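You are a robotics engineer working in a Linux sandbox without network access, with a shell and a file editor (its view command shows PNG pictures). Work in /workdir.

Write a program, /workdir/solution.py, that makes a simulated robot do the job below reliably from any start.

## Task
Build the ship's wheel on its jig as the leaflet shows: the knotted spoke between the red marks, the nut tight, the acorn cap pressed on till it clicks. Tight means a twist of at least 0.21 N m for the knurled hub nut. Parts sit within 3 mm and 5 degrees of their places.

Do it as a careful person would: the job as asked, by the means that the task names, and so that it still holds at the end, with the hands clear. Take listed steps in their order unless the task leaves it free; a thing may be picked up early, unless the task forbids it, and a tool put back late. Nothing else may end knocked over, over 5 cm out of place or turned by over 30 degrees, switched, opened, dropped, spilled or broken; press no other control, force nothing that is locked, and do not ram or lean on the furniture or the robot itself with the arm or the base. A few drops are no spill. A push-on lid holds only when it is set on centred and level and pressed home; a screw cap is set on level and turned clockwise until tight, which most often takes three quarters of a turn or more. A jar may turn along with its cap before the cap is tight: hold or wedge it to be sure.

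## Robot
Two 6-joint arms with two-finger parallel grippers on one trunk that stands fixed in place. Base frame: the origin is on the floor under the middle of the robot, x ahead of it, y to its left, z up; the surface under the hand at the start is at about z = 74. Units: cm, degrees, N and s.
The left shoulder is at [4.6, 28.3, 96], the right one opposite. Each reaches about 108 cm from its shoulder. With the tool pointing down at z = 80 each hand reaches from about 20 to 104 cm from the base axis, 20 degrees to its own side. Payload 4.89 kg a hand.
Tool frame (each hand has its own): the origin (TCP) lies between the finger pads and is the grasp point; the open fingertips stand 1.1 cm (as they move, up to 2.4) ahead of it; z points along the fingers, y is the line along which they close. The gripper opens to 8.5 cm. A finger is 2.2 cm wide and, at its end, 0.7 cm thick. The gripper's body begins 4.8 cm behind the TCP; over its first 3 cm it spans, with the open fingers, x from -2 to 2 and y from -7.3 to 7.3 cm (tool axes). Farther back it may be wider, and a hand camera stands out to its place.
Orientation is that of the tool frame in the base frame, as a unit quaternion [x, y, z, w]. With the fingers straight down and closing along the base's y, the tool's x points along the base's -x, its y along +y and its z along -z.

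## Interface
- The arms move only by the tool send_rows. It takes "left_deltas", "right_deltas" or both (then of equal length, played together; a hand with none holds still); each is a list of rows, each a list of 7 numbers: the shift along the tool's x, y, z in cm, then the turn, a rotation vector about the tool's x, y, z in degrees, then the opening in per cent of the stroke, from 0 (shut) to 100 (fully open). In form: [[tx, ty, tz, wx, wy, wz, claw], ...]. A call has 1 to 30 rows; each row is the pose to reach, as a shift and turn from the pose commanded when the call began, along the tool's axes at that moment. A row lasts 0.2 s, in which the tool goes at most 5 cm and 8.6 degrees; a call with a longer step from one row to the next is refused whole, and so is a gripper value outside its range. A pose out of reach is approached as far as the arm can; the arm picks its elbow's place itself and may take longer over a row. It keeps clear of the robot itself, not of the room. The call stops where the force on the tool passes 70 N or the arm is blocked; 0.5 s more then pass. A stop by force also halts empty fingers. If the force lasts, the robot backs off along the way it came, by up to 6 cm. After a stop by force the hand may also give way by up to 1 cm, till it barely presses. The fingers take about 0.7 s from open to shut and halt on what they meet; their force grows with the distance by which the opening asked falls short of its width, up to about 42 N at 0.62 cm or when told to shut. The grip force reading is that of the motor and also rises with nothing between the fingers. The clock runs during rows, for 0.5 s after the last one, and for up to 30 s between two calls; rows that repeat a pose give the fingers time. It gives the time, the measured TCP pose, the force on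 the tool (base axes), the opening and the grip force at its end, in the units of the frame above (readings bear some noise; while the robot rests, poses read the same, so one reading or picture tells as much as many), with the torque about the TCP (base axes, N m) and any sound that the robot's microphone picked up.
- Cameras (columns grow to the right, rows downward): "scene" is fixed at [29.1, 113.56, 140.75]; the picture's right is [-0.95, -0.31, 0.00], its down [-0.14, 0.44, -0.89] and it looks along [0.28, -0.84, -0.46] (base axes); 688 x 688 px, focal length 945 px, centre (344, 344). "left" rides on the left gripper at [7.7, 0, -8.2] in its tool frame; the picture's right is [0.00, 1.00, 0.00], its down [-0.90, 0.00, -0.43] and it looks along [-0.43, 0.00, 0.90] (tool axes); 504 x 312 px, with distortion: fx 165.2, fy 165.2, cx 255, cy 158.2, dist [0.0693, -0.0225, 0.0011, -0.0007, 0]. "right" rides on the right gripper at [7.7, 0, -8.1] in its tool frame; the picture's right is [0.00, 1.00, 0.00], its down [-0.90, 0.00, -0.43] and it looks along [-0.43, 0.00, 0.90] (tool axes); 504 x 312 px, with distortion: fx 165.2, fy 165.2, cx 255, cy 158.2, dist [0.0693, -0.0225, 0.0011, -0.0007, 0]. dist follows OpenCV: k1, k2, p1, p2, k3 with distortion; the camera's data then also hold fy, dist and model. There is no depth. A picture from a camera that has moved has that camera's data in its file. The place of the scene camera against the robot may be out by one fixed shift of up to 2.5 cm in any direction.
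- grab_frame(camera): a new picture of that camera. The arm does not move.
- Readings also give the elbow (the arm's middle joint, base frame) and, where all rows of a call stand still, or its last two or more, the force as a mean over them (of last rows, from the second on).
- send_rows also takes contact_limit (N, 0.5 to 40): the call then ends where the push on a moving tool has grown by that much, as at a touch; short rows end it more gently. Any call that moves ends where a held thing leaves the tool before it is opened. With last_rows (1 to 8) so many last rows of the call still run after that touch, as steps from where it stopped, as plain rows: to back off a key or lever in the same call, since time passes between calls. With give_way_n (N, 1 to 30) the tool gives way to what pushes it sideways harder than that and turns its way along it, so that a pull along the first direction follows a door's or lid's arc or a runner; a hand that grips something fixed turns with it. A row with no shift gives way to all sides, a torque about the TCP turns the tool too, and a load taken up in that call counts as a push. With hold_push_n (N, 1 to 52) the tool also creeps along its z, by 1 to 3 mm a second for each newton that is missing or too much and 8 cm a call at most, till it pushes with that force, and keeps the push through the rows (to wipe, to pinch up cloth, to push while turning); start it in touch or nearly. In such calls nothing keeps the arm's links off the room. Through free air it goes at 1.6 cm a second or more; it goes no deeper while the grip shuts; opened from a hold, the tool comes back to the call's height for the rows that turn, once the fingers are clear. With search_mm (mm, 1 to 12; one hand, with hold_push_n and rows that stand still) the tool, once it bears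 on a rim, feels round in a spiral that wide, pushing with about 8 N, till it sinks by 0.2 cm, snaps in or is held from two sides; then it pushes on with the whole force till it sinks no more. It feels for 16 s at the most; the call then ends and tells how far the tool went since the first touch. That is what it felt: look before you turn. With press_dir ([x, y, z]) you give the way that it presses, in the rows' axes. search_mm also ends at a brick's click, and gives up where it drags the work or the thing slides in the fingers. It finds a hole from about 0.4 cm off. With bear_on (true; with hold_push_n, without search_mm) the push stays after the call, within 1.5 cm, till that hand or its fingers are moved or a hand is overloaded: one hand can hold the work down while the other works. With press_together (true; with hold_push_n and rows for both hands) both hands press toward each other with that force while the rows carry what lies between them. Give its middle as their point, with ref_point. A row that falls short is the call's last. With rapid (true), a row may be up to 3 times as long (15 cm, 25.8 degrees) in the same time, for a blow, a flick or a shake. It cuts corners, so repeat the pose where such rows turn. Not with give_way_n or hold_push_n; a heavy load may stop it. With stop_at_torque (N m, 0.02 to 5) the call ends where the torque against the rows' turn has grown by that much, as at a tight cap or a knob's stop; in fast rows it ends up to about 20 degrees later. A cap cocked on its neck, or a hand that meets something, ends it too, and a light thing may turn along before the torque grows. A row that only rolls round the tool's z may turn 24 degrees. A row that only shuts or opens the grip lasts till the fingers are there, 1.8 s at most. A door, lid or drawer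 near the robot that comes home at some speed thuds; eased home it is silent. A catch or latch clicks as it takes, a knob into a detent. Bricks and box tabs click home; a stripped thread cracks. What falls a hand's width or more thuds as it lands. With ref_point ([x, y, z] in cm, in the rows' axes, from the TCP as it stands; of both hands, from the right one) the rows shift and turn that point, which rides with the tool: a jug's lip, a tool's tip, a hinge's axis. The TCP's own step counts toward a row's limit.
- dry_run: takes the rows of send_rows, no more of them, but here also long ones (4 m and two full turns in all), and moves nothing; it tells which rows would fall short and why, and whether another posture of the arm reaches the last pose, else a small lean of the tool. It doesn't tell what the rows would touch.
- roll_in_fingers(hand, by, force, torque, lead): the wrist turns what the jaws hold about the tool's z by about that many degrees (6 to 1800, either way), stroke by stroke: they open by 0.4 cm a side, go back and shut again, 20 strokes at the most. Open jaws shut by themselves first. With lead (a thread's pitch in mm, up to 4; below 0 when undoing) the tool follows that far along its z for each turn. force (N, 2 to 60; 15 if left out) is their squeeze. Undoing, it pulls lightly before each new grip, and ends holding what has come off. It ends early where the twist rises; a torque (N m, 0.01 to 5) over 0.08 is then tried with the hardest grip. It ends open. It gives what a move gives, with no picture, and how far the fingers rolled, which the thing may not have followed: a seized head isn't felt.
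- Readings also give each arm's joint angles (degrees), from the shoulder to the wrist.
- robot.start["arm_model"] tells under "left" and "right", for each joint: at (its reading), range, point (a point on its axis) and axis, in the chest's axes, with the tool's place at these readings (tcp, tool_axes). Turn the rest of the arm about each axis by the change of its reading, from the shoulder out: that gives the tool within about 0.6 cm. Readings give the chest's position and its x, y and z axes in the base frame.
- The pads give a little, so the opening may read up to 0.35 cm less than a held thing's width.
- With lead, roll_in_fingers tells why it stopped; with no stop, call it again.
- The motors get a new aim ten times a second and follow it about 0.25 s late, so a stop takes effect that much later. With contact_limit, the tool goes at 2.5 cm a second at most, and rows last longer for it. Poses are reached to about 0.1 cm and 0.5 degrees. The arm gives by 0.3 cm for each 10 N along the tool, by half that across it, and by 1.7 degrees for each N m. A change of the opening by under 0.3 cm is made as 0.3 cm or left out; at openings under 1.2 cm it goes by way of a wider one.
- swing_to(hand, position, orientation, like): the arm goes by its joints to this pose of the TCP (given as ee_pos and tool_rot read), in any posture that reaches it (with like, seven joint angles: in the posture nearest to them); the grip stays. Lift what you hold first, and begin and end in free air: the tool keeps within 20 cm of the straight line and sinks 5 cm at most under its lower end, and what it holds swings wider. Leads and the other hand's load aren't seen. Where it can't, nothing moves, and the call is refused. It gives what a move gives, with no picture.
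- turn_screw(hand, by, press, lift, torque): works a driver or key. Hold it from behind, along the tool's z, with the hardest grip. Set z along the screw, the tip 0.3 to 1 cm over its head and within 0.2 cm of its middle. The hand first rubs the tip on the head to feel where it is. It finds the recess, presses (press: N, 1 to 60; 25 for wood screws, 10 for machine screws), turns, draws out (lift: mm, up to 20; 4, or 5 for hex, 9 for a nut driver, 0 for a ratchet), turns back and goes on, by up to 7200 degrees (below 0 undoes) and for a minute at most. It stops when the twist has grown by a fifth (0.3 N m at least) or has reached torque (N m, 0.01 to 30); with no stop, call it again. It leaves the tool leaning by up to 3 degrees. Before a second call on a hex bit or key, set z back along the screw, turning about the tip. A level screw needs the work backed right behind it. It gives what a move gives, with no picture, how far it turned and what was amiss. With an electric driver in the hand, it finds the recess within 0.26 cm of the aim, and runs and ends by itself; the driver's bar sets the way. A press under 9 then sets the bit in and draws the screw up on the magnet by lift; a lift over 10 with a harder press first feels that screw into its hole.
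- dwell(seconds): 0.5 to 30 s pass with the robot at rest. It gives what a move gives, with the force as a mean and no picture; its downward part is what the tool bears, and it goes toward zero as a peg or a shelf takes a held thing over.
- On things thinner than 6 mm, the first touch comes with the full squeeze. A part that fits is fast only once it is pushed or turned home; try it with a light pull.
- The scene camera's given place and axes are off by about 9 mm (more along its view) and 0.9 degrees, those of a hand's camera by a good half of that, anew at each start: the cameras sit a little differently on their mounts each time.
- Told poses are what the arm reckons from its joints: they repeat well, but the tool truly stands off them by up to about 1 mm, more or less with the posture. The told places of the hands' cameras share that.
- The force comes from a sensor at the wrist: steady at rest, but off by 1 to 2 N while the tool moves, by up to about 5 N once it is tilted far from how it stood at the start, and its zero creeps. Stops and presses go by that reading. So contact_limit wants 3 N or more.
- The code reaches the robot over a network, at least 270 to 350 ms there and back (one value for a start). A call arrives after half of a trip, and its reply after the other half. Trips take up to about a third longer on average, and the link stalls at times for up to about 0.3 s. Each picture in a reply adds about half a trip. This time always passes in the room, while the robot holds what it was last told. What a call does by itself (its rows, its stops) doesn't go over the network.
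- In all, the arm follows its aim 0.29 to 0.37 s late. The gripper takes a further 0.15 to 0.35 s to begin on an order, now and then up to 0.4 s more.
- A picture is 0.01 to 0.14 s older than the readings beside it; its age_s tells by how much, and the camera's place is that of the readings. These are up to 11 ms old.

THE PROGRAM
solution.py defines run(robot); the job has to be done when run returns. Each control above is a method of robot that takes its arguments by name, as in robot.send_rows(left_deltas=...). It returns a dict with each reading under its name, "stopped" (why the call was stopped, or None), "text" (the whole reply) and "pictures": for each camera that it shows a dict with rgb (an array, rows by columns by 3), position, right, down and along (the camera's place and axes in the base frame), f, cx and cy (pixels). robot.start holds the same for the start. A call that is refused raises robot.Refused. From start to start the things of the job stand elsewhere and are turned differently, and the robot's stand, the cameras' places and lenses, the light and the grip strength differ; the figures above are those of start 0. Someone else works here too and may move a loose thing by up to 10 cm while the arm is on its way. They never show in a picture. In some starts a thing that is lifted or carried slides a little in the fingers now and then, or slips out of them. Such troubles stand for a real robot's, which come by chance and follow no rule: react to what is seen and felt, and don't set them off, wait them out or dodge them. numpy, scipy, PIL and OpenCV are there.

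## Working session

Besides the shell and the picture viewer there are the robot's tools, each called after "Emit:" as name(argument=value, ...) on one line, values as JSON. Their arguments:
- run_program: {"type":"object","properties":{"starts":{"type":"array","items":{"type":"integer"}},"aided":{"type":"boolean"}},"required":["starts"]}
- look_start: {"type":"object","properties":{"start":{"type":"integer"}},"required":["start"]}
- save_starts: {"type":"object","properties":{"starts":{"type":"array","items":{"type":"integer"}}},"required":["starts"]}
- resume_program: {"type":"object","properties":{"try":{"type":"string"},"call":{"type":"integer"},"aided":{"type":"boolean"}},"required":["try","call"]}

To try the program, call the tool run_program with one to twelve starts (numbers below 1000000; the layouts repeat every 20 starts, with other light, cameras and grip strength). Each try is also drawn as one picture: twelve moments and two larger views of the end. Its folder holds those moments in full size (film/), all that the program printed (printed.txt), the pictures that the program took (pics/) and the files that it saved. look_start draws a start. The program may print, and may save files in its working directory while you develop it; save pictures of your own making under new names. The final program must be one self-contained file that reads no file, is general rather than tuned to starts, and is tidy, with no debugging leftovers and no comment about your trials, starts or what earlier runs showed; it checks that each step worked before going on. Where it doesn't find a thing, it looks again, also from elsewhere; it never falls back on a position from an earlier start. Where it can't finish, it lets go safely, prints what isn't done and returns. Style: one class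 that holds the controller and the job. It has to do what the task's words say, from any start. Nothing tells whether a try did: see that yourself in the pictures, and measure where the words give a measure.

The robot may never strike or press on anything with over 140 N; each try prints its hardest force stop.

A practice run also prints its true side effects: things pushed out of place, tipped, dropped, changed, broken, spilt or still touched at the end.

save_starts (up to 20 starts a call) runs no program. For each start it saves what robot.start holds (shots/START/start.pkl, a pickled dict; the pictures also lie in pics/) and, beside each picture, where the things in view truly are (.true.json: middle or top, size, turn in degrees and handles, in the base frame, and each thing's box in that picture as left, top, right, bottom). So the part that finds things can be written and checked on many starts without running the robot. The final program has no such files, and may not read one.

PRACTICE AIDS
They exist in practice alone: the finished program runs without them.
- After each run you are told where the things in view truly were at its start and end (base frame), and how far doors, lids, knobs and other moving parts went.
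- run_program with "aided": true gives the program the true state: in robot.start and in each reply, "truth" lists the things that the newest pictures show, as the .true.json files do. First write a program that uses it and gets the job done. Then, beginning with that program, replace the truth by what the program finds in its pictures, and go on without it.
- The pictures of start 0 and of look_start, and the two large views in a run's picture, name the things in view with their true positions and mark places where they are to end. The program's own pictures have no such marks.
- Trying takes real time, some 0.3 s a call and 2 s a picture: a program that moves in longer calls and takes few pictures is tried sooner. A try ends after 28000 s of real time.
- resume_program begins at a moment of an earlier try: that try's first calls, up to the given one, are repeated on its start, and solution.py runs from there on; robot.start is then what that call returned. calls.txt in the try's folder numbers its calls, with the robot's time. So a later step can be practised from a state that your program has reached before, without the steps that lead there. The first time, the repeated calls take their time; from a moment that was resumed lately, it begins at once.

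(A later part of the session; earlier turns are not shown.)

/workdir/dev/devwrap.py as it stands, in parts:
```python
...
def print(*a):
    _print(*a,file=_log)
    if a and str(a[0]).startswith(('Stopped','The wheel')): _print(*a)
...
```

```bash
cd /workdir; sed -n 1000,1400p solution.py
```

```text
    """A function that gives the top of what stands within a margin of each place."""
    origin = points[:, :2].min(0) - 2 * margin
    cells = ((points[:, :2] - origin) / 0.4).astype(int)
    tops = np.full(cells.max(0) + int(5 * margin) + 2, floor, np.float32)
    np.maximum.at(tops, tuple(cells.T), points[:, 2])
    tops = cv2.dilate(tops, np.uint8(ring(0, margin / 2)))

    def top(places):
        index = np.clip(((places[..., :2] - origin) / 0.4).astype(int), 0, np.array(tops.shape) - 1)
        return tops[index[..., 0], index[..., 1]]

    return top


def roll_of(part):
    """By how much a part is rolled about its length."""
    up = (part.pose @ KINDS[part.name].sites[0].pose)[2, :3]
    return np.degrees(np.arctan2(-up[1], up[2]))


def upper_face(part):
    """By how many quarter turns about its length a part lies off upright."""
    if part.name in ("hub plate", "nut") and lean(part.pose) < 70:
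        return 0
    return round(roll_of(part) / 90) % 4


def grip_turns(name, face=0):
    if KINDS[name].is_round and face == 0:
        return range(0, 360, 30)
    return (90, 270) if name == "cap" else (0, 180)


def drawn_over(tool):
    """The poses by which a leaning tool's upper finger follows a part over its edge."""
    side = -tool[:2, 1] * tool[2, 1]
    return [frame((*(across * side / norm(side)), up)) @ tool for across, up in ((1.4, 0.1), (2.4, 0.45))]


def grip(name, site, face, turn, tilt, roll=0, gap=0.5, back=0.0):
    """How a part is taken: the tool in the part's frame before and after the pads square it up, and their opening.

    With a tilt the fingers point away from the camera's side; a roll leans the line along which they close.
    They stop short of the part's underside by back. firm tells whether they reach down far enough to hold it.
    """
    width, height = site.size[face % 2], site.size[1 - face % 2]
    angles = np.radians(np.abs([tilt, roll]))
    (cos_tilt, cos_roll), (sin_tilt, sin_roll) = np.cos(angles), np.sin(angles)
    depth = (KINDS[name].sites[0].size[1 - face % 2] / 2 - 0.15 - 1.1 * sin_tilt) / cos_tilt
    if face:    # held by its upper part, it can be stood on its edge
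        depth = min(depth, 0.35 if KINDS[name].is_round else -0.15)
    depth -= back
    spread = width if site.is_round else width * cos_roll + height * sin_roll
    least = 0.15 if site.is_round else 0.5 - (height * cos_roll - width * sin_roll) / 2
    centre = site.pose @ frame(roll=90 * face) @ frame(yaw=turn, pitch=-tilt)
    tool = DOWN @ frame((0, 0, depth - FINGER_TIP))
    return SimpleNamespace(before=centre @ frame(roll=roll) @ tool, after=centre @ tool, opening=spread + 2 * gap,
                           width=width, site=site, face=face, turn=turn, tilt=tilt, roll=roll, back=back,
                           firm=depth + 0.6 * sin_tilt >= least)


def concessions(level):
    """What a grip may give up where room is short, cheapest first: its cost, then grip's roll, gap and back.

    level is the roll at which the fingers would close along a level line.
    """
    rolls = ROLLS + tuple(level + roll for roll in ROLLS if abs(level + roll) > 18)
    return sorted((min(abs(roll) / 3, 5 + abs(roll) / 20) + 6 * (0.5 - gap) + 4 * back, roll, gap, back)
                  for roll, gap, back in product(rolls, (0.5, 0.25), (0, 0.2, 0.45, 0.7, 0.95)))


# ---------------------------------------------------------------- the controller and the job

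TIPS = (47, 40)         # a part balances on its edge at the first roll; the second needs less room
NO_WAY = 99.0           # the cost of what can't be done
PATIENCE = 10           # so many moves in a row that seat nothing end the job
SLIDE = 1.4             # room is left for a part to slide this far in the fingers
# Places on the mat to look at, in the jig's frame.
LOOKOUTS = [(-3, 25), (8, 27), (-3, -25), (8, -27)]


class Stuck(Exception):
    """The job can't go on."""


class WheelBuilder:
    def __init__(self, robot):
        self.robot = robot
        self.reading = robot.start
        self.arms = {hand: arm_links(robot.start, hand) for hand in HANDS}
        self.mount = {hand: inv(self.tool(hand)) @ told_pose(robot.start["pictures"][hand]) for hand in HANDS}
        self.correction = {hand: np.eye(4) for hand in HANDS}
        self.aim = {hand: self.tool(hand) for hand in HANDS}
        self.opening = {hand: STROKE for hand in HANDS}
        self.parked = set()
        self.sounds = ""
        self.jig = None
        self.mat = np.zeros((0, 2))     # points known to be on the mat
        self.loose = []                 # parts that lie about
        self.built = []                 # parts on their seats
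        self.held = None                # the part in the fingers; its pose is in the tool frame
        self.last_seen = None           # where the part that was handled last may be
        self.mishaps = []               # where the fingers failed to get hold of a part
        self.open_seats = [(step, name, seat) for step, (name, seats) in enumerate(STEPS) for seat in seats]

    # ------------------------------------------------------------ moving

    def tool(self, hand):
        pose = frame(self.reading[hand + "_ee_pos"])
        pose[:3, :3] = Rotation.from_quat(self.reading[hand + "_tool_rot"]).as_matrix()
        return pose

    def width(self, hand):
        return self.reading[hand + "_grip_width"]

    def note(self, reply):
        self.reading = reply
        self.sounds += f" {reply.get('heard') or ''}"
        if self.held:
            self.last_seen = carry(self.tool(self.held.hand), middle_of(self.held))
            if self.width(self.held.hand) < self.held.hold.width - 0.9:
                print(f"The {self.held.name} has slipped out of the fingers.")
                self.held = None

    def send(self, hand, poses, **options):
        """Plays these tool poses as rows and returns why they were stopped, if they were."""
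        claw = float(np.clip(100 * self.opening[hand] / STROKE, 0, 100))
        most = 30 if options else 21
        while poses:
            batch, poses = poses[:most], poses[most:]
            rows = [[*map(float, to_twist(inv(self.aim[hand]) @ pose)), claw] for pose in batch]
            self.note(self.robot.send_rows(**{hand + "_deltas": rows}, **options))
            # The arm ends each call a little off its aim, mostly by chance, so only a share of that is believed.
            miss = to_twist(inv(batch[-1]) @ self.tool(hand))
            astray = self.reading["stopped"] or norm(miss[:3]) > 0.4 or norm(miss[3:]) > 2 or "search_mm" in options
            self.aim[hand] = batch[-1] @ from_twist(miss if astray else 0.3 * miss)
            if self.reading["stopped"]:
                break
            if poses and astray:
                poses = way_between(self.arms[hand], self.aim[hand], poses[0], 0.3) + poses[1:]
        return self.reading["stopped"]

    def move(self, hand, *goals, step=3.5, **options):
        poses = [self.aim[hand]]
        for goal in goals:
            poses += way_between(self.arms[hand], poses[-1], goal, step)
        return self.send(hand, poses[1:], **options)

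    def set_fingers(self, hand, opening):
        self.opening[hand] = opening
        self.send(hand, [self.aim[hand]])

    def floor(self):
        return self.jig[2, 3] - JIG_HEIGHT

    def obstacles(self, but=None):
        jig = carry(self.jig, JIG_POINTS)
        return np.vstack([jig] + [points_of(part) for part in self.built + self.loose if part is not but])

    def travel(self, hand, goal):
        """Takes a hand and what it holds to a goal, rising over whatever stands in the way and no higher."""
        self.park(HANDS[hand == "left"])
        self.parked.discard(hand)
        arm, start = self.arms[hand], self.aim[hand]
        way = [start] + way_between(arm, start, goal, 2.0 if self.held else 4.0)
        lifts = np.zeros(len(way))
        if self.jig is not None:
            load = hand_points(max(self.width(hand), self.opening[hand]))
            load = np.vstack([load, points_of(self.held)]) if self.held else load
            top, margin = height_map(self.obstacles(), self.floor(), 1.4), 1.0 + SLIDE * bool(self.held)
            swept = way_between(arm, start, goal, 0.8)
            for i, pose in enumerate(swept):
                points = carry(pose, load)
                lack = (top(points) + margin - points[:, 2]).max()
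                rows_off = np.abs(np.arange(len(way)) - (i + 1) / len(swept) * (len(way) - 1))
                if lack > 0.4:
                    lifts = np.maximum(lifts, lack - 1.5 * np.maximum(rows_off - 1.5, 0))
        way = [pulled_in(arm, raised(pose, lift)) for pose, lift in zip(way, lifts)]
        rise, descent = way[:1] * 2 * int(lifts[0] > 0), [way[-1], way[-1], goal] * int(lifts[-1] > 0)
        return not self.move(hand, *rise, *way[1:], *descent, step=4.4)

    def rise(self, hand, height):
        here = self.tool(hand)
        if here[2, 3] < TABLE + height:
            self.move(hand, pulled_in(self.arms[hand], raised(here, TABLE + height - here[2, 3])))

    def park(self, hand):
        if hand not in self.parked:
            self.parked.add(hand)
            self.rise(hand, 20)
            self.move(hand, frame(self.arms[hand].base + (46, 0, 8)) @ DOWN)

    # ------------------------------------------------------------ looking

    def look(self, hand):
        picture = self.robot.grab_frame(camera=hand)["pictures"][hand]
        return make_view(picture, self.tool(hand)[:3, 3], self.correction[hand], self.mount[hand], self.width(hand))

    def viewpoint(self, hand, spot, yaw, tilt, distance):
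        """The tool pose that has a spot in the clear upper part of its picture."""
        tool = frame(yaw=yaw, pitch=-tilt) @ DOWN
        sight = carry(tool, self.mount[hand][:3, :3] @ (0, -0.15, 0.99))
        return frame(spot - distance * sight - carry(tool, self.mount[hand][:3, 3])) @ tool

    def look_at(self, spot, distance, yaw=0):
        """A view of a spot from the hand on its side."""
        hand = min(HANDS, key=lambda hand: norm(self.arms[hand].base - spot) + 8 * (hand in self.parked))
        poses = [self.viewpoint(hand, spot, yaw, tilt, distance) for tilt in (-10, 0, 10, 20, 30)]
        pose = next((pose for pose in poses if can_reach(self.arms[hand], pose)), poses[-1])
        self.opening[hand] = STROKE
        self.travel(hand, pulled_in(self.arms[hand], pose))
        return self.look(hand)

    def locate_jig(self):
        near = np.array([75, 0, TABLE + TRAY + JIG_HEIGHT]) if self.jig is None else self.jig[:3, 3]
        for offset in ((0, 0, 0), (-10, 0, 0), (0, 15, 0), (0, -15, 0), (10, 0, 0), (-10, 25, 0), (-10, -25, 0)):
            jig = find_jig(self.look_at(near + offset, 36), self.assembly(), near, 36)
            if jig is not None:
                return self.place_jig(jig)
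        raise Stuck("the jig isn't to be seen")

    def place_jig(self, jig):
        """Takes note of where the jig stands. It is loose, so it may be dragged a little, but it stays level."""
        if self.jig is not None:
            jig = frame((*jig[:2, 3], self.jig[2, 3]), heading(jig))
        for part in self.built:
            part.pose = jig @ inv(self.jig) @ part.pose
        self.jig = jig

    def calibrate(self, hand):
        """Finds how the camera really sits on the hand, from views of the jig that differ in turn and tilt."""
        arm, centre = self.arms[hand], self.jig[:3, 3]
        bearing = posture(arm, frame(centre) @ DOWN).bearing
        views = [(yaw, self.viewpoint(hand, centre, bearing + yaw, tilt, 23))
                 for yaw, tilt in product(range(-120, 121, 30), (-30, -15, 0, 15, 30))]
        views = [(yaw, pose) for yaw, pose in views if can_reach(arm, pose) and pose[2, 3] > centre[2] + STUD_TOP + 3]
        chosen = sorted(views, key=lambda view: abs(view[0]))[:1]
        while views and len(chosen) < 6:
            chosen.append(max(views, key=lambda view: min(turned_apart(view[1], other) for _, other in chosen)))
        sightings = []
        for _, pose in sorted(chosen, key=lambda view: view[0]):
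            self.travel(hand, pose)
            view = self.look(hand)
            spans = (span(1.5, 0.3), span(1.5, 0.3), span(1.2, 0.6), [0], [0], [0])
            found = search(view, JIG, self.jig, self.jig, (1, 1, 1, 1, 1, 1), spans)
            if found.match > 0.4:
                sightings.append((view, found.pose))
        if len(sightings) < 4:
            return False
        correction, jig, error = hand_eye(sightings)
        if error < 0.5:
            self.correction[hand], self.jig = correction, jig
        return error < 0.5

    def assembly(self):
        """The jig with all that is seated on it, in the jig's frame."""
        return joined([JIG] + [moved(KINDS[part.name].shape, inv(self.jig) @ part.pose) for part in self.built])

    def sight_jig(self, view, blockers=()):
        """The jig as this very view has it, which is free of the arm's and the camera's errors."""
        body, slack = self.assembly(), (0.2, 0.2, 0.1, 0.15, 0.15, 0.3)
        found = fit([view], body, self.jig, self.jig, slack, blockers)
        if found.match < 0.55:
            spans = (span(0.8, 0.2), span(0.8, 0.2), [0], [0], [0], span(3, 0.6))
            found = search(view, body, self.jig, self.jig, (0.6, 0.6, 0.1, 0.15, 0.15, 2), spans, blockers)
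        return found

    def on_jig(self, part):
        return norm(middle_of(part)[:2] - self.jig[:2, 3]) < JIG_RADIUS

    def on_thread(self, part):
        return part.name == "nut" and norm(part.pose[:2, 3] - self.jig[:2, 3]) < 0.4

    def astray(self, part):
        """Whether a loose part lies on the jig, on other parts or on a wrong face."""
        return self.on_jig(part) or lean(part.pose) > 3 or part.pose[2, 3] > self.floor() + 0.6

    def lacking(self, name):
        return sum(entry[1] == name for entry in self.open_seats) > sum(part.name == name for part in self.loose)

    def mat_outline(self):
        """The lines that bound all that was seen on the mat, as rows of a normal and an offset."""
        return ConvexHull(np.vstack([self.mat, carry(self.jig, JIG_POINTS)[:, :2]])).equations

    def survey(self, name):
        """Looks for missing parts of a kind from several sides: where one was last seen, then all over the mat."""
        spots = list(carry(self.jig, [(0, 0, 0), (0, 27, 0), (0, -27, 0)]))
        if self.last_seen is not None:
            last = np.r_[self.last_seen[:2], self.jig[2, 3]]
            spots = [last] + sorted(spots, key=lambda spot: norm(spot - last))
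        for spot in spots:
            if not self.lacking(name):
                return
            views = [self.look_at(spot + (x, y, 0), 21) for x, y in ((0, 0), (0, 10), (0, -10), (7, 0), (-7, 0))]
            for view in views:
                self.take_stock(view, set(KINDS) - {name})
            for _ in range(3):
                part = self.lacking(name) and self.find_missing(views, name, spot)
                if not part:
                    break
                self.loose = [other for other in self.loose if norm(middle_of(other) - middle_of(part)) > 1] + [part]
            for view in views * self.lacking(name):
                self.take_stock(view, {name})

    def find_missing(self, views, name, spot):
        known = self.built + self.loose
        found = [find_stray(views, self.jig, name, known, spot, self.mat_outline())]
        if KINDS[name].is_round and norm(spot - self.jig[:3, 3]) < JIG_RADIUS:
            found.append(find_on_hub(views, self.jig, name, known))
        return max(filter(None, found), key=lambda part: part.match, default=None)

    def take_stock(self, view, names):
        """Brings the list of loose parts up to date with what a view shows lying upright on the mat."""
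        assembly = [moved_solids(self.assembly().solids, self.jig)]
        for part in self.loose:
            found = fit_lying(view, part.name, part.pose, 0.3, assembly + solids_of(without(self.loose, part)))
            if found.count > 0.6 * part.count and found.match < 0.35:
                self.loose = without(self.loose, part)
        for part in recognise(view, self.jig, names & {name for _, name, _ in self.open_seats}, assembly):
            rivals = [other for other in self.loose if overlap(part, other)]
            if part.name in names and all(part.match * part.count > other.match * other.count
                                          and not self.astray(other) for other in rivals):
                self.loose = without(self.loose, *rivals) + [part]
                self.mat = np.vstack([self.mat, points_of(part)[::4, :2]])

    # ------------------------------------------------------------ planning

    def room_for(self, tool, opening, others):
        """How far the hand would be from other things; less than none if it would dig into the mat."""
        if carry(tool, hand_points(opening))[:, 2].min() < self.floor() + 0.05:
            return -1.0
        return hand_room(tool, opening, others) if len(others) else 1.0

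    def pick_ups(self, part, others, sites):
        """The ways to take a part where it lies, each with its cost."""
        face, ways = upper_face(part), []
        if face and part.name == "hub plate":
            return ways
        away = norm(others - middle_of(part), axis=1)
        through = KINDS[part.name].is_round * (norm(carry(inv(part.pose), others)[:, :2], axis=1) < 0.8)
        others, askew = others[(away < 18) & (through == 0)], wrap(roll_of(part) - 90 * face)
        for site, hand, turn, tilt in product(sites, HANDS, grip_turns(part.name, face), TILTS):
            arm, best, level = self.arms[hand], SimpleNamespace(cost=NO_WAY), askew * np.cos(np.radians(turn))
            for cost, roll, gap, back in concessions(level):
                if cost >= best.cost:
                    break
                hold = grip(part.name, site, face, turn, tilt, roll, gap, back)
                tool = part.pose @ hold.before
                if hold.firm and can_reach(arm, tool, raised(tool, 3)):
                    room = self.room_for(tool, hold.opening, others)
                    cost += 12 * max(0.45 - room, 0)
                    if room > 0.08 and cost < best.cost:
                        best = SimpleNamespace(hand=hand, hold=hold, cost=cost)
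            if best.cost < NO_WAY:
                tool = part.pose @ best.hold.before
                best.cost += abs(tilt) / 10 + norm(arm.base - tool[:3, 3]) / 50 + abs(posture(arm, tool).roll) / 300
                best.cost += 6 * sum(norm(tool[:2, 3] - spot) < 1.2 for spot in self.mishaps)
                best.cost += (site is not KINDS[part.name].sites[0]) + site.is_round
                ways.append(best)
        return ways

    def put_downs(self, name, target, others, sites, tilts=TILTS):
        """The ways to hold a part on a target pose, each with its cost."""
        kind, ways = KINDS[name], []
        others = others[norm(others - carry(target, kind.middle), axis=1) < 18]
        beside = others[norm(others[:, :2] - target[:2, 3], axis=1) > 1] if kind.is_round else others
        for site, hand, turn, tilt in product(sites, HANDS, grip_turns(name), tilts):
            hold = grip(name, site, 0, turn, tilt)
            tool = target @ hold.after
            if can_reach(self.arms[hand], tool, raised(tool, kind.hover)):
                if not len(beside) or hand_room(tool, hold.opening, beside) > -0.15:
                    cost = abs(posture(self.arms[hand], tool).roll) / 300 + 1.5 * (turn == 180 and "spoke" in name)
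                    ways.append(SimpleNamespace(hand=hand, hold=hold, cost=cost))
        return ways

    @staticmethod
    def best_pair(name, pick_ups, put_downs, to_seat=True):
        """The cheapest grip that serves both to take a part and to put it down. A seat calls for a full, square one."""
        pick_ups = [up for up in pick_ups if not to_seat or abs(up.hold.roll) <= 5 and up.hold.back < 0.3]
        pairs = [SimpleNamespace(cost=up.cost + down.cost, hand=up.hand, hold=up.hold,
                                 spin=down.hold.turn - up.hold.turn)
                 for up, down in product(pick_ups, put_downs)
                 if up.hand == down.hand and up.hold.tilt == down.hold.tilt and up.hold.site is down.hold.site
                 and (KINDS[name].is_round or up.hold.turn == down.hold.turn)]
        return min(pairs, key=lambda pair: pair.cost, default=SimpleNamespace(cost=NO_WAY))

    def free_places(self, name, others, most):
        """Poses in which a part could lie on the mat, clear of everything else; so many of them at most."""
        kind, top, places = KINDS[name], height_map(others, self.floor(), 1.4), []
        spots = carry(self.jig, list(product(span(18, 1.5), span(39, 1.5), [0])))
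        spots = spots[norm(spots - self.jig[:3, 3], axis=1) > JIG_RADIUS, :2]
        for yaw in [0] if kind.is_round else range(0, 360, 30):
            points = carry(lying_pose(name, (0, 0), yaw, 0), kind.points[::3])[:, :2] + spots[:, None]
            free = (top(points).max(1) < self.floor() + 0.3) & (beyond(self.mat_outline(), points).max(1) < 0.5)
            places += [lying_pose(name, spot, yaw, self.floor()) for spot in spots[free]]
        return [places[i] for i in np.random.default_rng(0).permutation(len(places))[:most]]

    def relay(self, part, put_downs):
        """The best move to a place on the mat from which the part can be taken to one of its seats."""
        others, sites = self.obstacles(but=part), KINDS[part.name].sites
        pick_ups = self.pick_ups(part, others, sites)
```

```bash
cd /workdir; sed -n 1400,1790p solution.py
```

```text
        pick_ups = self.pick_ups(part, others, sites)
        best = SimpleNamespace(cost=NO_WAY)
        for place in self.free_places(part.name, others, 60) if pick_ups else []:
            first = self.best_pair(part.name, pick_ups, self.put_downs(part.name, place, others, sites), False)
            first.cost += 2 + norm(carry(place, KINDS[part.name].middle) - middle_of(part)) / 40
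            if first.cost < best.cost:
                there = SimpleNamespace(name=part.name, pose=place)
                first.cost += self.best_pair(part.name, self.pick_ups(there, others, sites[:1]), put_downs).cost
                if first.cost < best.cost:
                    best, best.target, best.entry = first, place @ frame(yaw=first.spin), None
        return best

    def can_lean(self, hand, tool, spare=3.0):
        """Whether a leaning hand reaches a pose with ease, and keeps off the leaflet that stands behind the jig."""
        arm = self.arms[hand]
        farthest = carry(tool, [(0, 0, -arm.hand), self.mount[hand][:3, 3]])[:, 0].max()
        return farthest < self.jig[0, 3] + JIG_RADIUS and can_reach(arm, tool, raised(tool, 5), spare=spare)

    def upending(self, cap):
        """The best move that takes a toppled cap by its sides, the hand leaning toward its dome, and swings it upright.

        Where there is no room for that, the cap is first laid in the open with its dome toward the robot.
        """
        kind, others = KINDS[cap.name], self.obstacles(but=cap)
        near = cKDTree(others[:, :2])
        places = self.free_places(cap.name, others, 200)
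        places.sort(key=lambda place: norm(place[:3, 3] - middle_of(cap)) / 10 - min(near.query(place[:2, 3])[0], 10))
        stands = [(2 + angle / 10, spin, angle) for spin, angle in product(range(0, 360, 30), (0, 10, 20))]
        stands += [(40 + abs(off) / 5, 270 + off, 90) for off in range(-90, 91, 30)]
        best = SimpleNamespace(cost=NO_WAY)
        for way in self.pick_ups(cap, others, kind.sites):
            if abs(way.hold.tilt) > 15 and not self.can_lean(way.hand, cap.pose @ way.hold.before, 0.5):
                continue
            for (rank, place), (cost, spin, angle) in product(enumerate(places[:30]), stands):
                target = place @ frame(yaw=spin, roll=angle)
                target = raised(target, self.floor() - carry(target, kind.points)[:, 2].min())
                tool = target @ way.hold.after
                cost += way.cost + rank / 10 + (180 - lean(tool)) / 4
                cost += abs(posture(self.arms[way.hand], tool).roll) / 100
                if cost < best.cost and lean(tool) > 125 and self.can_lean(way.hand, tool):
                    if self.room_for(tool, way.hold.opening, others) > 0.8:
                        best = SimpleNamespace(cost=cost, hand=way.hand, hold=way.hold, target=target, entry=None)
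        return best

    def righting(self, part):
        """The best move that takes a part lying on a wrong face and stands it on its edge, tipped toward upright."""
        kind, others, face = KINDS[part.name], self.obstacles(but=part), upper_face(part)
        pick_ups = self.pick_ups(part, others, kind.sites)
        for way in pick_ups:    # pushed off its middle, a part tends to slew rather than tip
            way.cost += norm(way.hold.site.pose[:2, 3] - kind.sites[0].pose[:2, 3]) * 2
        pick_ups.sort(key=lambda way: way.cost)
        places, mat, near = self.free_places(part.name, others, 150), self.mat_outline(), cKDTree(others[:, :2])
        best = SimpleNamespace(cost=NO_WAY)
        for tip, way, sense in product(TIPS, pick_ups[:8], {1: [1], 2: [1, -1], 3: [-1]}[face]):
            arm, hold = self.arms[way.hand], way.hold
            load = np.vstack([kind.points, carry(hold.after, hand_points(hold.width + 0.5))])
            for place, spin in product(places, range(0, 360, 90) if kind.is_round else [0]):
                centre = place @ frame(yaw=spin) @ hold.site.pose
                target = centre @ frame((0, 0.5 * sense, 0), roll=sense * tip - 90 * face) @ inv(hold.site.pose)
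                target = raised(target, self.floor() - carry(target, load)[:, 2].min())
                tool = target @ hold.after
                if self.can_lean(way.hand, tool):
                    cost = way.cost + TIPS[0] - tip + abs(hold.tilt) / 5 + norm(centre[:3, 3] - middle_of(part)) / 30
                    cost += abs(posture(arm, tool).roll - posture(arm, part.pose @ hold.before).roll) / 100
                    cost += max(5 - near.query(carry(place, kind.middle)[:2])[0], 0)
                    cost += max(3 + beyond(mat, carry(target, kind.middle)[:2]), 0)
                    if cost < best.cost:
                        end = drawn_over(tool)[-1]
                        room = min(hand_room(tool, hold.opening, others), hand_room(end, hold.opening, others),
                                   2 - beyond(mat, carry(end, hand_points(hold.opening)[:6])[:, :2]).max())
                        cost += 3 * max(1.5 - room, 0) ** 2 + NO_WAY * (room < 0)
                    if cost < best.cost:
                        best = SimpleNamespace(cost=cost, hand=way.hand, hold=hold, target=target, entry=None)
        return best

    def plan(self):
        """The next move: a part, how to hold it, and its seat or a place on the mat from which that can be reached."""
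        step, name, _ = self.open_seats[0]
        parts = [part for part in self.loose if part.name == name]
        seats = [entry for entry in self.open_seats if entry[1] == name]
        if not parts:
            raise Stuck(f"no {name} is to be seen")
        site, tilts = KINDS[name].sites[:1], TILTS[:1] if name in ("nut", "cap") else TILTS
        ups = [self.pick_ups(part, self.obstacles(but=part), site) for part in parts]
        downs = [[self.put_downs(name, self.jig @ seat, self.obstacles(but=part), site, tilts) for _, _, seat in seats]
                 for part in parts]
        moves = [[self.best_pair(name, up, down) for down in row] for up, row in zip(ups, downs)]
        costs = np.array([[min(move.cost, 12) + 5 * (not up) - 30 * (entry[0] == step) - 60 * self.astray(part)
                           for move, entry in zip(row, seats)] for part, row, up in zip(parts, moves, ups)])
        matched = [(i, j) for i, j in zip(*linear_sum_assignment(costs))
                   if seats[j][0] == step or self.astray(parts[i])]
        spare = product(range(len(parts)), [j for j, entry in enumerate(seats) if entry[0] == step])
        for i, j in sorted(matched, key=lambda pair: costs[pair]) + sorted(set(spare) - set(matched)):
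            move = moves[i][j] if seats[j][0] == step else SimpleNamespace(cost=NO_WAY)
            if move.cost < NO_WAY:
                move.entry, move.target = seats[j], self.jig @ seats[j][2] @ frame(yaw=move.spin)
            if upper_face(parts[i]):
                move = self.upending(parts[i]) if name == "cap" else self.righting(parts[i])
            elif move.cost > 9:
                move = min(move, self.relay(parts[i], downs[i][j]), key=lambda move: move.cost)
            if move.cost < NO_WAY:
                move.part = parts[i]
                return move
        raise Stuck(f"no {name} can be brought to its seat")

    # ------------------------------------------------------------ handling parts

    def pick(self, hand, part, hold):
        """Takes a part and lifts it free. False if it isn't where it was last seen, or doesn't come along."""
        kind = KINDS[part.name]
        self.opening[hand] = hold.opening
        arrived = self.travel(hand, part.pose @ hold.before @ frame((0, 0, -3.5)))
        self.loose, self.last_seen = without(self.loose, part), middle_of(part)
        blockers = [moved_solids(self.assembly().solids, self.jig)] + solids_of(self.loose)
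        found = fit_lying(self.look(hand), part.name, part.pose, blockers=blockers)
        if not arrived or found.match < kind.least_match - 0.08:
            return False
        goal = found.pose @ hold.before
        self.move(hand, goal @ frame((0, 0, -kind.height - 0.3)))
        self.move(hand, goal, step=0.4, contact_limit=8)
        if self.tool(hand)[2, 3] < goal[2, 3] + 0.7:
            self.set_fingers(hand, 0)
        if self.opening[hand] or abs(self.width(hand) - hold.width + 0.05) > 0.45:
            self.mishaps.append(goal[:2, 3])
            self.release(hand)
            return False
        in_hand = inv(self.tool(hand)) @ goal @ inv(hold.after)
        self.held = SimpleNamespace(name=part.name, hand=hand, hold=hold, pose=in_hand)
        if self.on_thread(part):
            return True
        aside = self.way_out(new_part(part.name, found))
        here = self.aim[hand]
        way = [raised(here, 0.9), frame(aside) @ raised(here, 0.9)] if aside.any() else []
        way.append(pulled_in(self.arms[hand], frame(aside) @ raised(here, 3)))
        if self.move(hand, *way, step=0.5, contact_limit=14) and self.held:
            self.mishaps.append(goal[:2, 3])
            self.release(hand)
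        return self.held is not None

    def way_out(self, part):
        """The least level shift that takes a part out from under the handles of the wheel."""
        over = [points_of(other) for other in self.built]
        beside = [points_of(other) for other in self.loose]
        own = points_of(part)[:, :2]
        if not over or self.on_jig(part):
            return np.zeros(3)
        over, beside = (cKDTree(np.vstack(points)[:, :2]) for points in (over, over + beside))
        shifts = [np.zeros(3)] + [polar(r, a) for r in (0.7, 1.4, 2.1, 2.8) for a in range(0, 360, 30)]
        outward = middle_of(part) - self.jig[:3, 3]
        shifts = [shift for shift in shifts if shift @ outward >= 0]
        return max(shifts, key=lambda shift: min(over.query(own + shift[:2])[0].min(), 0.8)
                   + min(beside.query(own + shift[:2])[0].min(), 0.5) - 0.05 * norm(shift))

    def sight_held(self, view):
        """Measures how the part sits in the fingers, in which it may have slid or swung. False if that stays unsure."""
        found = fit_held(view, self.held.name, view.tool @ self.held.pose, self.held.hold.site)
        shift = norm(carry(inv(view.tool) @ found.pose, KINDS[self.held.name].middle) - middle_of(self.held))
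        if found.match > 0.4:
            self.held.pose = inv(view.tool) @ found.pose
        # A nut or a cap is too small to show which way it slid.
        return found.match > 0.4 and (shift < 0.35 or self.held.name not in ("nut", "cap"))

    def line_up(self, hand, target):
        """Brings the held part right over its target and returns the tool's pose for seating it, or None."""
        kind = KINDS[self.held.name]
        in_jig = inv(self.jig) @ target
        self.travel(hand, pulled_in(self.arms[hand], raised(target @ inv(self.held.pose), kind.hover + SLIDE)))
        for _ in range(4):
            if not self.held:
                return None
            view = self.look(hand)
            if not self.sight_held(view):
                return None
            jig = self.sight_jig(view, [moved_solids(kind.shape.solids, view.tool @ self.held.pose)])
            goal = jig.pose @ in_jig @ inv(self.held.pose)
            if jig.match < 0.35 or not can_reach(self.arms[hand], goal, spare=0.3):
                return None
            error = to_twist(inv(view.tool) @ raised(goal, kind.hover))
            self.move(hand, raised(goal, kind.hover))
            if norm(error[:3]) < 0.3 and norm(error[3:]) < 1.5:
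                break
        return goal if self.held else None

    def lower(self, hand, goal):
        """Lowers the held part, feeling for its way if it catches, and tells whether it got down to the goal."""
        self.move(hand, raised(goal, -0.5), step=0.16, contact_limit=9)
        if self.held and self.tool(hand)[2, 3] > goal[2, 3] + 0.3:
            down = [float(x) for x in -self.aim[hand][2, :3]]
            self.send(hand, [self.aim[hand]] * 5, hold_push_n=10, search_mm=2.5, press_dir=down)
        return self.tool(hand)[2, 3] < goal[2, 3] + 0.3

    def release(self, hand):
        self.held = None
        self.set_fingers(hand, self.opening[hand] or self.width(hand) + 1.0)
        self.move(hand, pulled_in(self.arms[hand], self.aim[hand] @ frame((0, 0, -3.5))), step=1.0)

    def lay_down(self, hand, place):
        """Lays the held part on the mat."""
        name = self.held.name
        self.travel(hand, raised(place @ inv(self.held.pose), 2.5))
        if self.held:
            self.sight_held(self.look(hand))
            self.move(hand, raised(place @ inv(self.held.pose), -0.6), step=0.25, contact_limit=6)
            self.release(hand)
            found = fit_lying(self.look(hand), name, place, blockers=solids_of(self.loose))
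            if found.match > 0.68:
                self.loose.append(new_part(name, found))

    def tip_over(self, hand, target):
        """Stands the held part on its edge. A cap then rights itself; others are drawn over by the upper finger."""
        name, goal = self.held.name, target @ self.held.hold.after
        self.travel(hand, raised(goal, 2.5))
        if self.held:
            self.move(hand, raised(goal, -0.7), step=0.16, contact_limit=4)
            if name != "cap":
                self.held = None
                self.set_fingers(hand, self.width(hand) + 0.35)
                self.move(hand, *drawn_over(self.aim[hand]), step=0.25, contact_limit=12)
            self.release(hand)

    def set_aside(self):
        """Lays the held part on the nearest free place, or else down where it is."""
        hand, name = self.held.hand, self.held.name
        here, others = self.tool(hand) @ self.held.pose, self.obstacles()
        places = self.free_places(name, others, 400)
        if KINDS[name].is_round:
            places = [place @ frame(yaw=heading(here)) for place in places]
        places.sort(key=lambda place: norm(carry(place, KINDS[name].middle) - self.last_seen)
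                    + abs(wrap(heading(place) - heading(here))) / 15)
        for place in places:
            tool = place @ inv(self.held.pose)
            room = hand_room(tool, self.width(hand) + 1, others)
            if room > 0.3 and can_reach(self.arms[hand], tool, raised(tool, 3)):
                self.lay_down(hand, place)
                return
        self.move(hand, raised(self.aim[hand], self.floor() - here[2, 3]), step=0.25, contact_limit=6)
        self.release(hand)

    def draw_out(self, hand, height):
        """Lifts the held part straight up. If it is wedged, it is let go rather than dragging the jig along."""
        self.move(hand, raised(self.aim[hand], 0.4), step=0.2)
        if self.move(hand, raised(self.aim[hand], height), step=0.4, contact_limit=10) and self.held:
            self.release(hand)

    def insert(self, hand, target):
        """Brings the held part down to its seat, or to the thread. The tool's pose for the seat, or None."""
        name = self.held.name
        for _ in range(3):
            goal = self.line_up(hand, target)
            self.sounds = ""
            if goal is None or self.lower(hand, raised(goal, {"nut": THREAD, "cap": 0.2}.get(name, 0))):
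                return goal
            if self.held:
                self.draw_out(hand, KINDS[name].hover)
            if not self.held:
                return goal
        return None

    def seat(self, hand, part, target):
        """Puts the held part into its seat, makes it fast, lets go, and checks that it sits there."""
        name = part.name
        goal = target @ inv(self.held.pose) if self.on_thread(part) else self.insert(hand, target)
        if goal is None:
            return False
        if name == "nut" and self.held:
            self.tighten(hand, goal @ self.held.pose @ self.held.hold.after)
        self.release(hand)
        if name == "cap":
            return self.press_home(hand, target)
        return (self.sits(self.look(hand), name, target)
                or self.sits(self.look_at(carry(target, KINDS[name].middle), 18), name, target, last=True))

    def tighten(self, hand, goal):
        """Runs the nut down its thread till it bears on the plate with the twist asked for."""
        start, self.held = raised(goal, THREAD), None
        if norm(self.aim[hand][:3, 3] - start[:3, 3]) > 0.25:
            self.set_fingers(hand, self.width(hand) + 0.8)
            self.move(hand, start)
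        for _ in range(5):
            self.note(self.robot.roll_in_fingers(hand=hand, by=900, lead=PITCH_MM, torque=NUT_TORQUE))
            self.aim[hand], self.opening[hand] = self.tool(hand), self.width(hand)
            if "torque" in (self.reading["stopped"] or "") and self.tool(hand)[2, 3] < goal[2, 3] + 0.45:
                return
        raise Stuck("the nut doesn't come tight")

    def press_home(self, hand, target):
        """Presses on the cap's dome with shut fingertips, harder each time, and tells whether it clicked on."""
        top = frame(carry(target, (0, 0, KINDS["cap"].height + FINGER_TIP)), heading(self.aim[hand])) @ DOWN
        self.set_fingers(hand, 0)
        self.move(hand, raised(top, 1.2))
        touched = self.move(hand, raised(top, -0.5), step=0.16, contact_limit=5)
        for force in (20, 35, 50, 50):
            if touched and "snap" not in self.sounds:
                self.send(hand, [self.aim[hand]] * 12, hold_push_n=force)
        self.move(hand, raised(self.aim[hand], 4), step=1.0)
        self.aim[hand] = self.tool(hand)
        if touched and "snap" not in self.sounds:
            raise Stuck("the cap doesn't click on")
        if touched:
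            self.built.append(SimpleNamespace(name="cap", pose=target))
        return bool(touched)

    def sits(self, view, name, target, last=False):
        """Whether a part is seen in its seat, neither shifted nor standing proud; if so it counts as built."""
        kind = KINDS[name]
        jig = self.sight_jig(view, [moved_solids(kind.shape.solids, target)]).pose
        expected = jig @ inv(self.jig) @ target
        pivot, blockers = expected @ frame(kind.middle), [moved_solids(self.assembly().solids, jig)]
        spin = 1e-3 if kind.is_round else 2
        level = fit([view], kind.shape, expected, pivot, (0.3, 0.3, 0.02, 0.2, 0.2, spin), blockers)
        free = fit([view], kind.shape, expected, pivot, (0.3, 0.3, 0.3, 2, 2, spin), blockers)
        shifts = [carry(found.pose, kind.points) - carry(expected, kind.points) for found in (level, free)]
        proud = shifts[1][:, 2].max() > 0.3 and free.match > level.match + 0.1
        if level.match < 0.35 or norm(shifts[0], axis=1).max() > 0.28 or proud:
            if last and free.match > 0.45:
                self.loose.append(new_part(name, free))
            return False
        self.place_jig(jig)
        level.pose = self.jig @ inv(jig) @ level.pose
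        self.built.append(new_part(name, level))
        return True

    # ------------------------------------------------------------ the job

    def prepare(self):
        self.locate_jig()
        for hand in sorted(HANDS, key=lambda hand: hand in self.parked):
            self.opening[hand] = STROKE
            if not self.calibrate(hand):
                self.locate_jig()
                if not self.calibrate(hand):
                    raise Stuck(f"the {hand} camera doesn't show the jig clearly")
        for x, y in sorted(LOOKOUTS, key=lambda spot: spot[1] * (1 if "left" in self.parked else -1)):
            self.take_stock(self.look_at(carry(self.jig, (x, y, 0)), 25), set(KINDS))

    def next_move(self):
        """Brings one part to its seat or nearer to it. True if it is seated."""
        self.survey(self.open_seats[0][1])
        move = self.plan()
        taken = self.pick(move.hand, move.part, move.hold)
        if taken and move.hold.face:
            self.tip_over(move.hand, move.target)
        elif taken and move.entry is None:
            self.lay_down(move.hand, move.target)
        elif taken and self.seat(move.hand, move.part, move.target):
            self.open_seats, self.last_seen = without(self.open_seats, move.entry), None
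            return True
        elif self.held:
            print(f"The {self.held.name} can't be seated as it is held, so it is laid down to be taken anew.")
            self.set_aside()
        self.rise(move.hand, 14)
        if taken and (move.entry or self.on_jig(move.part)):
            self.check_jig()
        return False

    def check_jig(self):
        """Looks whether the jig still stands where it stood."""
        found = self.sight_jig(self.look_at(self.jig[:3, 3], 30))
        if found.match < 0.5:
            self.locate_jig()
        else:
            self.place_jig(found.pose)

    def build(self):
        try:
            self.prepare()
            while self.open_seats:
                if not any(self.next_move() for _ in range(PATIENCE)):
                    raise Stuck("too many moves in a row went wrong")
            print("The wheel is built: the nut is tight and the cap has clicked on.")
        except (Stuck, self.robot.Refused) as trouble:
            print(f"Stopped: {trouble}. Not done: {', '.join(name for _, name, _ in self.open_seats)}.")
        with suppress(self.robot.Refused):
            if self.held:
                self.set_aside()
            for hand in HANDS:
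                self.park(hand)


def run(robot):
    WheelBuilder(robot).build()
```

```bash
cd /workdir; cat > /tmp/u.py <<'E'
import ast,re
src=open('solution.py').read()
t=ast.parse(src)
names=[]
for n in ast.walk(t):
    if isinstance(n,(ast.FunctionDef,ast.ClassDef)): names.append(n.name)
for n in t.body:
    if isinstance(n,ast.Assign):
        for x in n.targets:
            if isinstance(x,ast.Name): names.append(x.id)
    if isinstance(n,(ast.Import,ast.ImportFrom)):
        names+= [a.asname or a.name for a in n.names]
for nm in set(names):
    if len(re.findall(r'\b'+nm+r'\b',src))<2: print('unused',nm)
print(max(map(len,src.splitlines())))
E
python3 /tmp/u.py; grep -n "truth\|open(\|imwrite\|pickle" solution.py
```

```text
unused __init__
120
```

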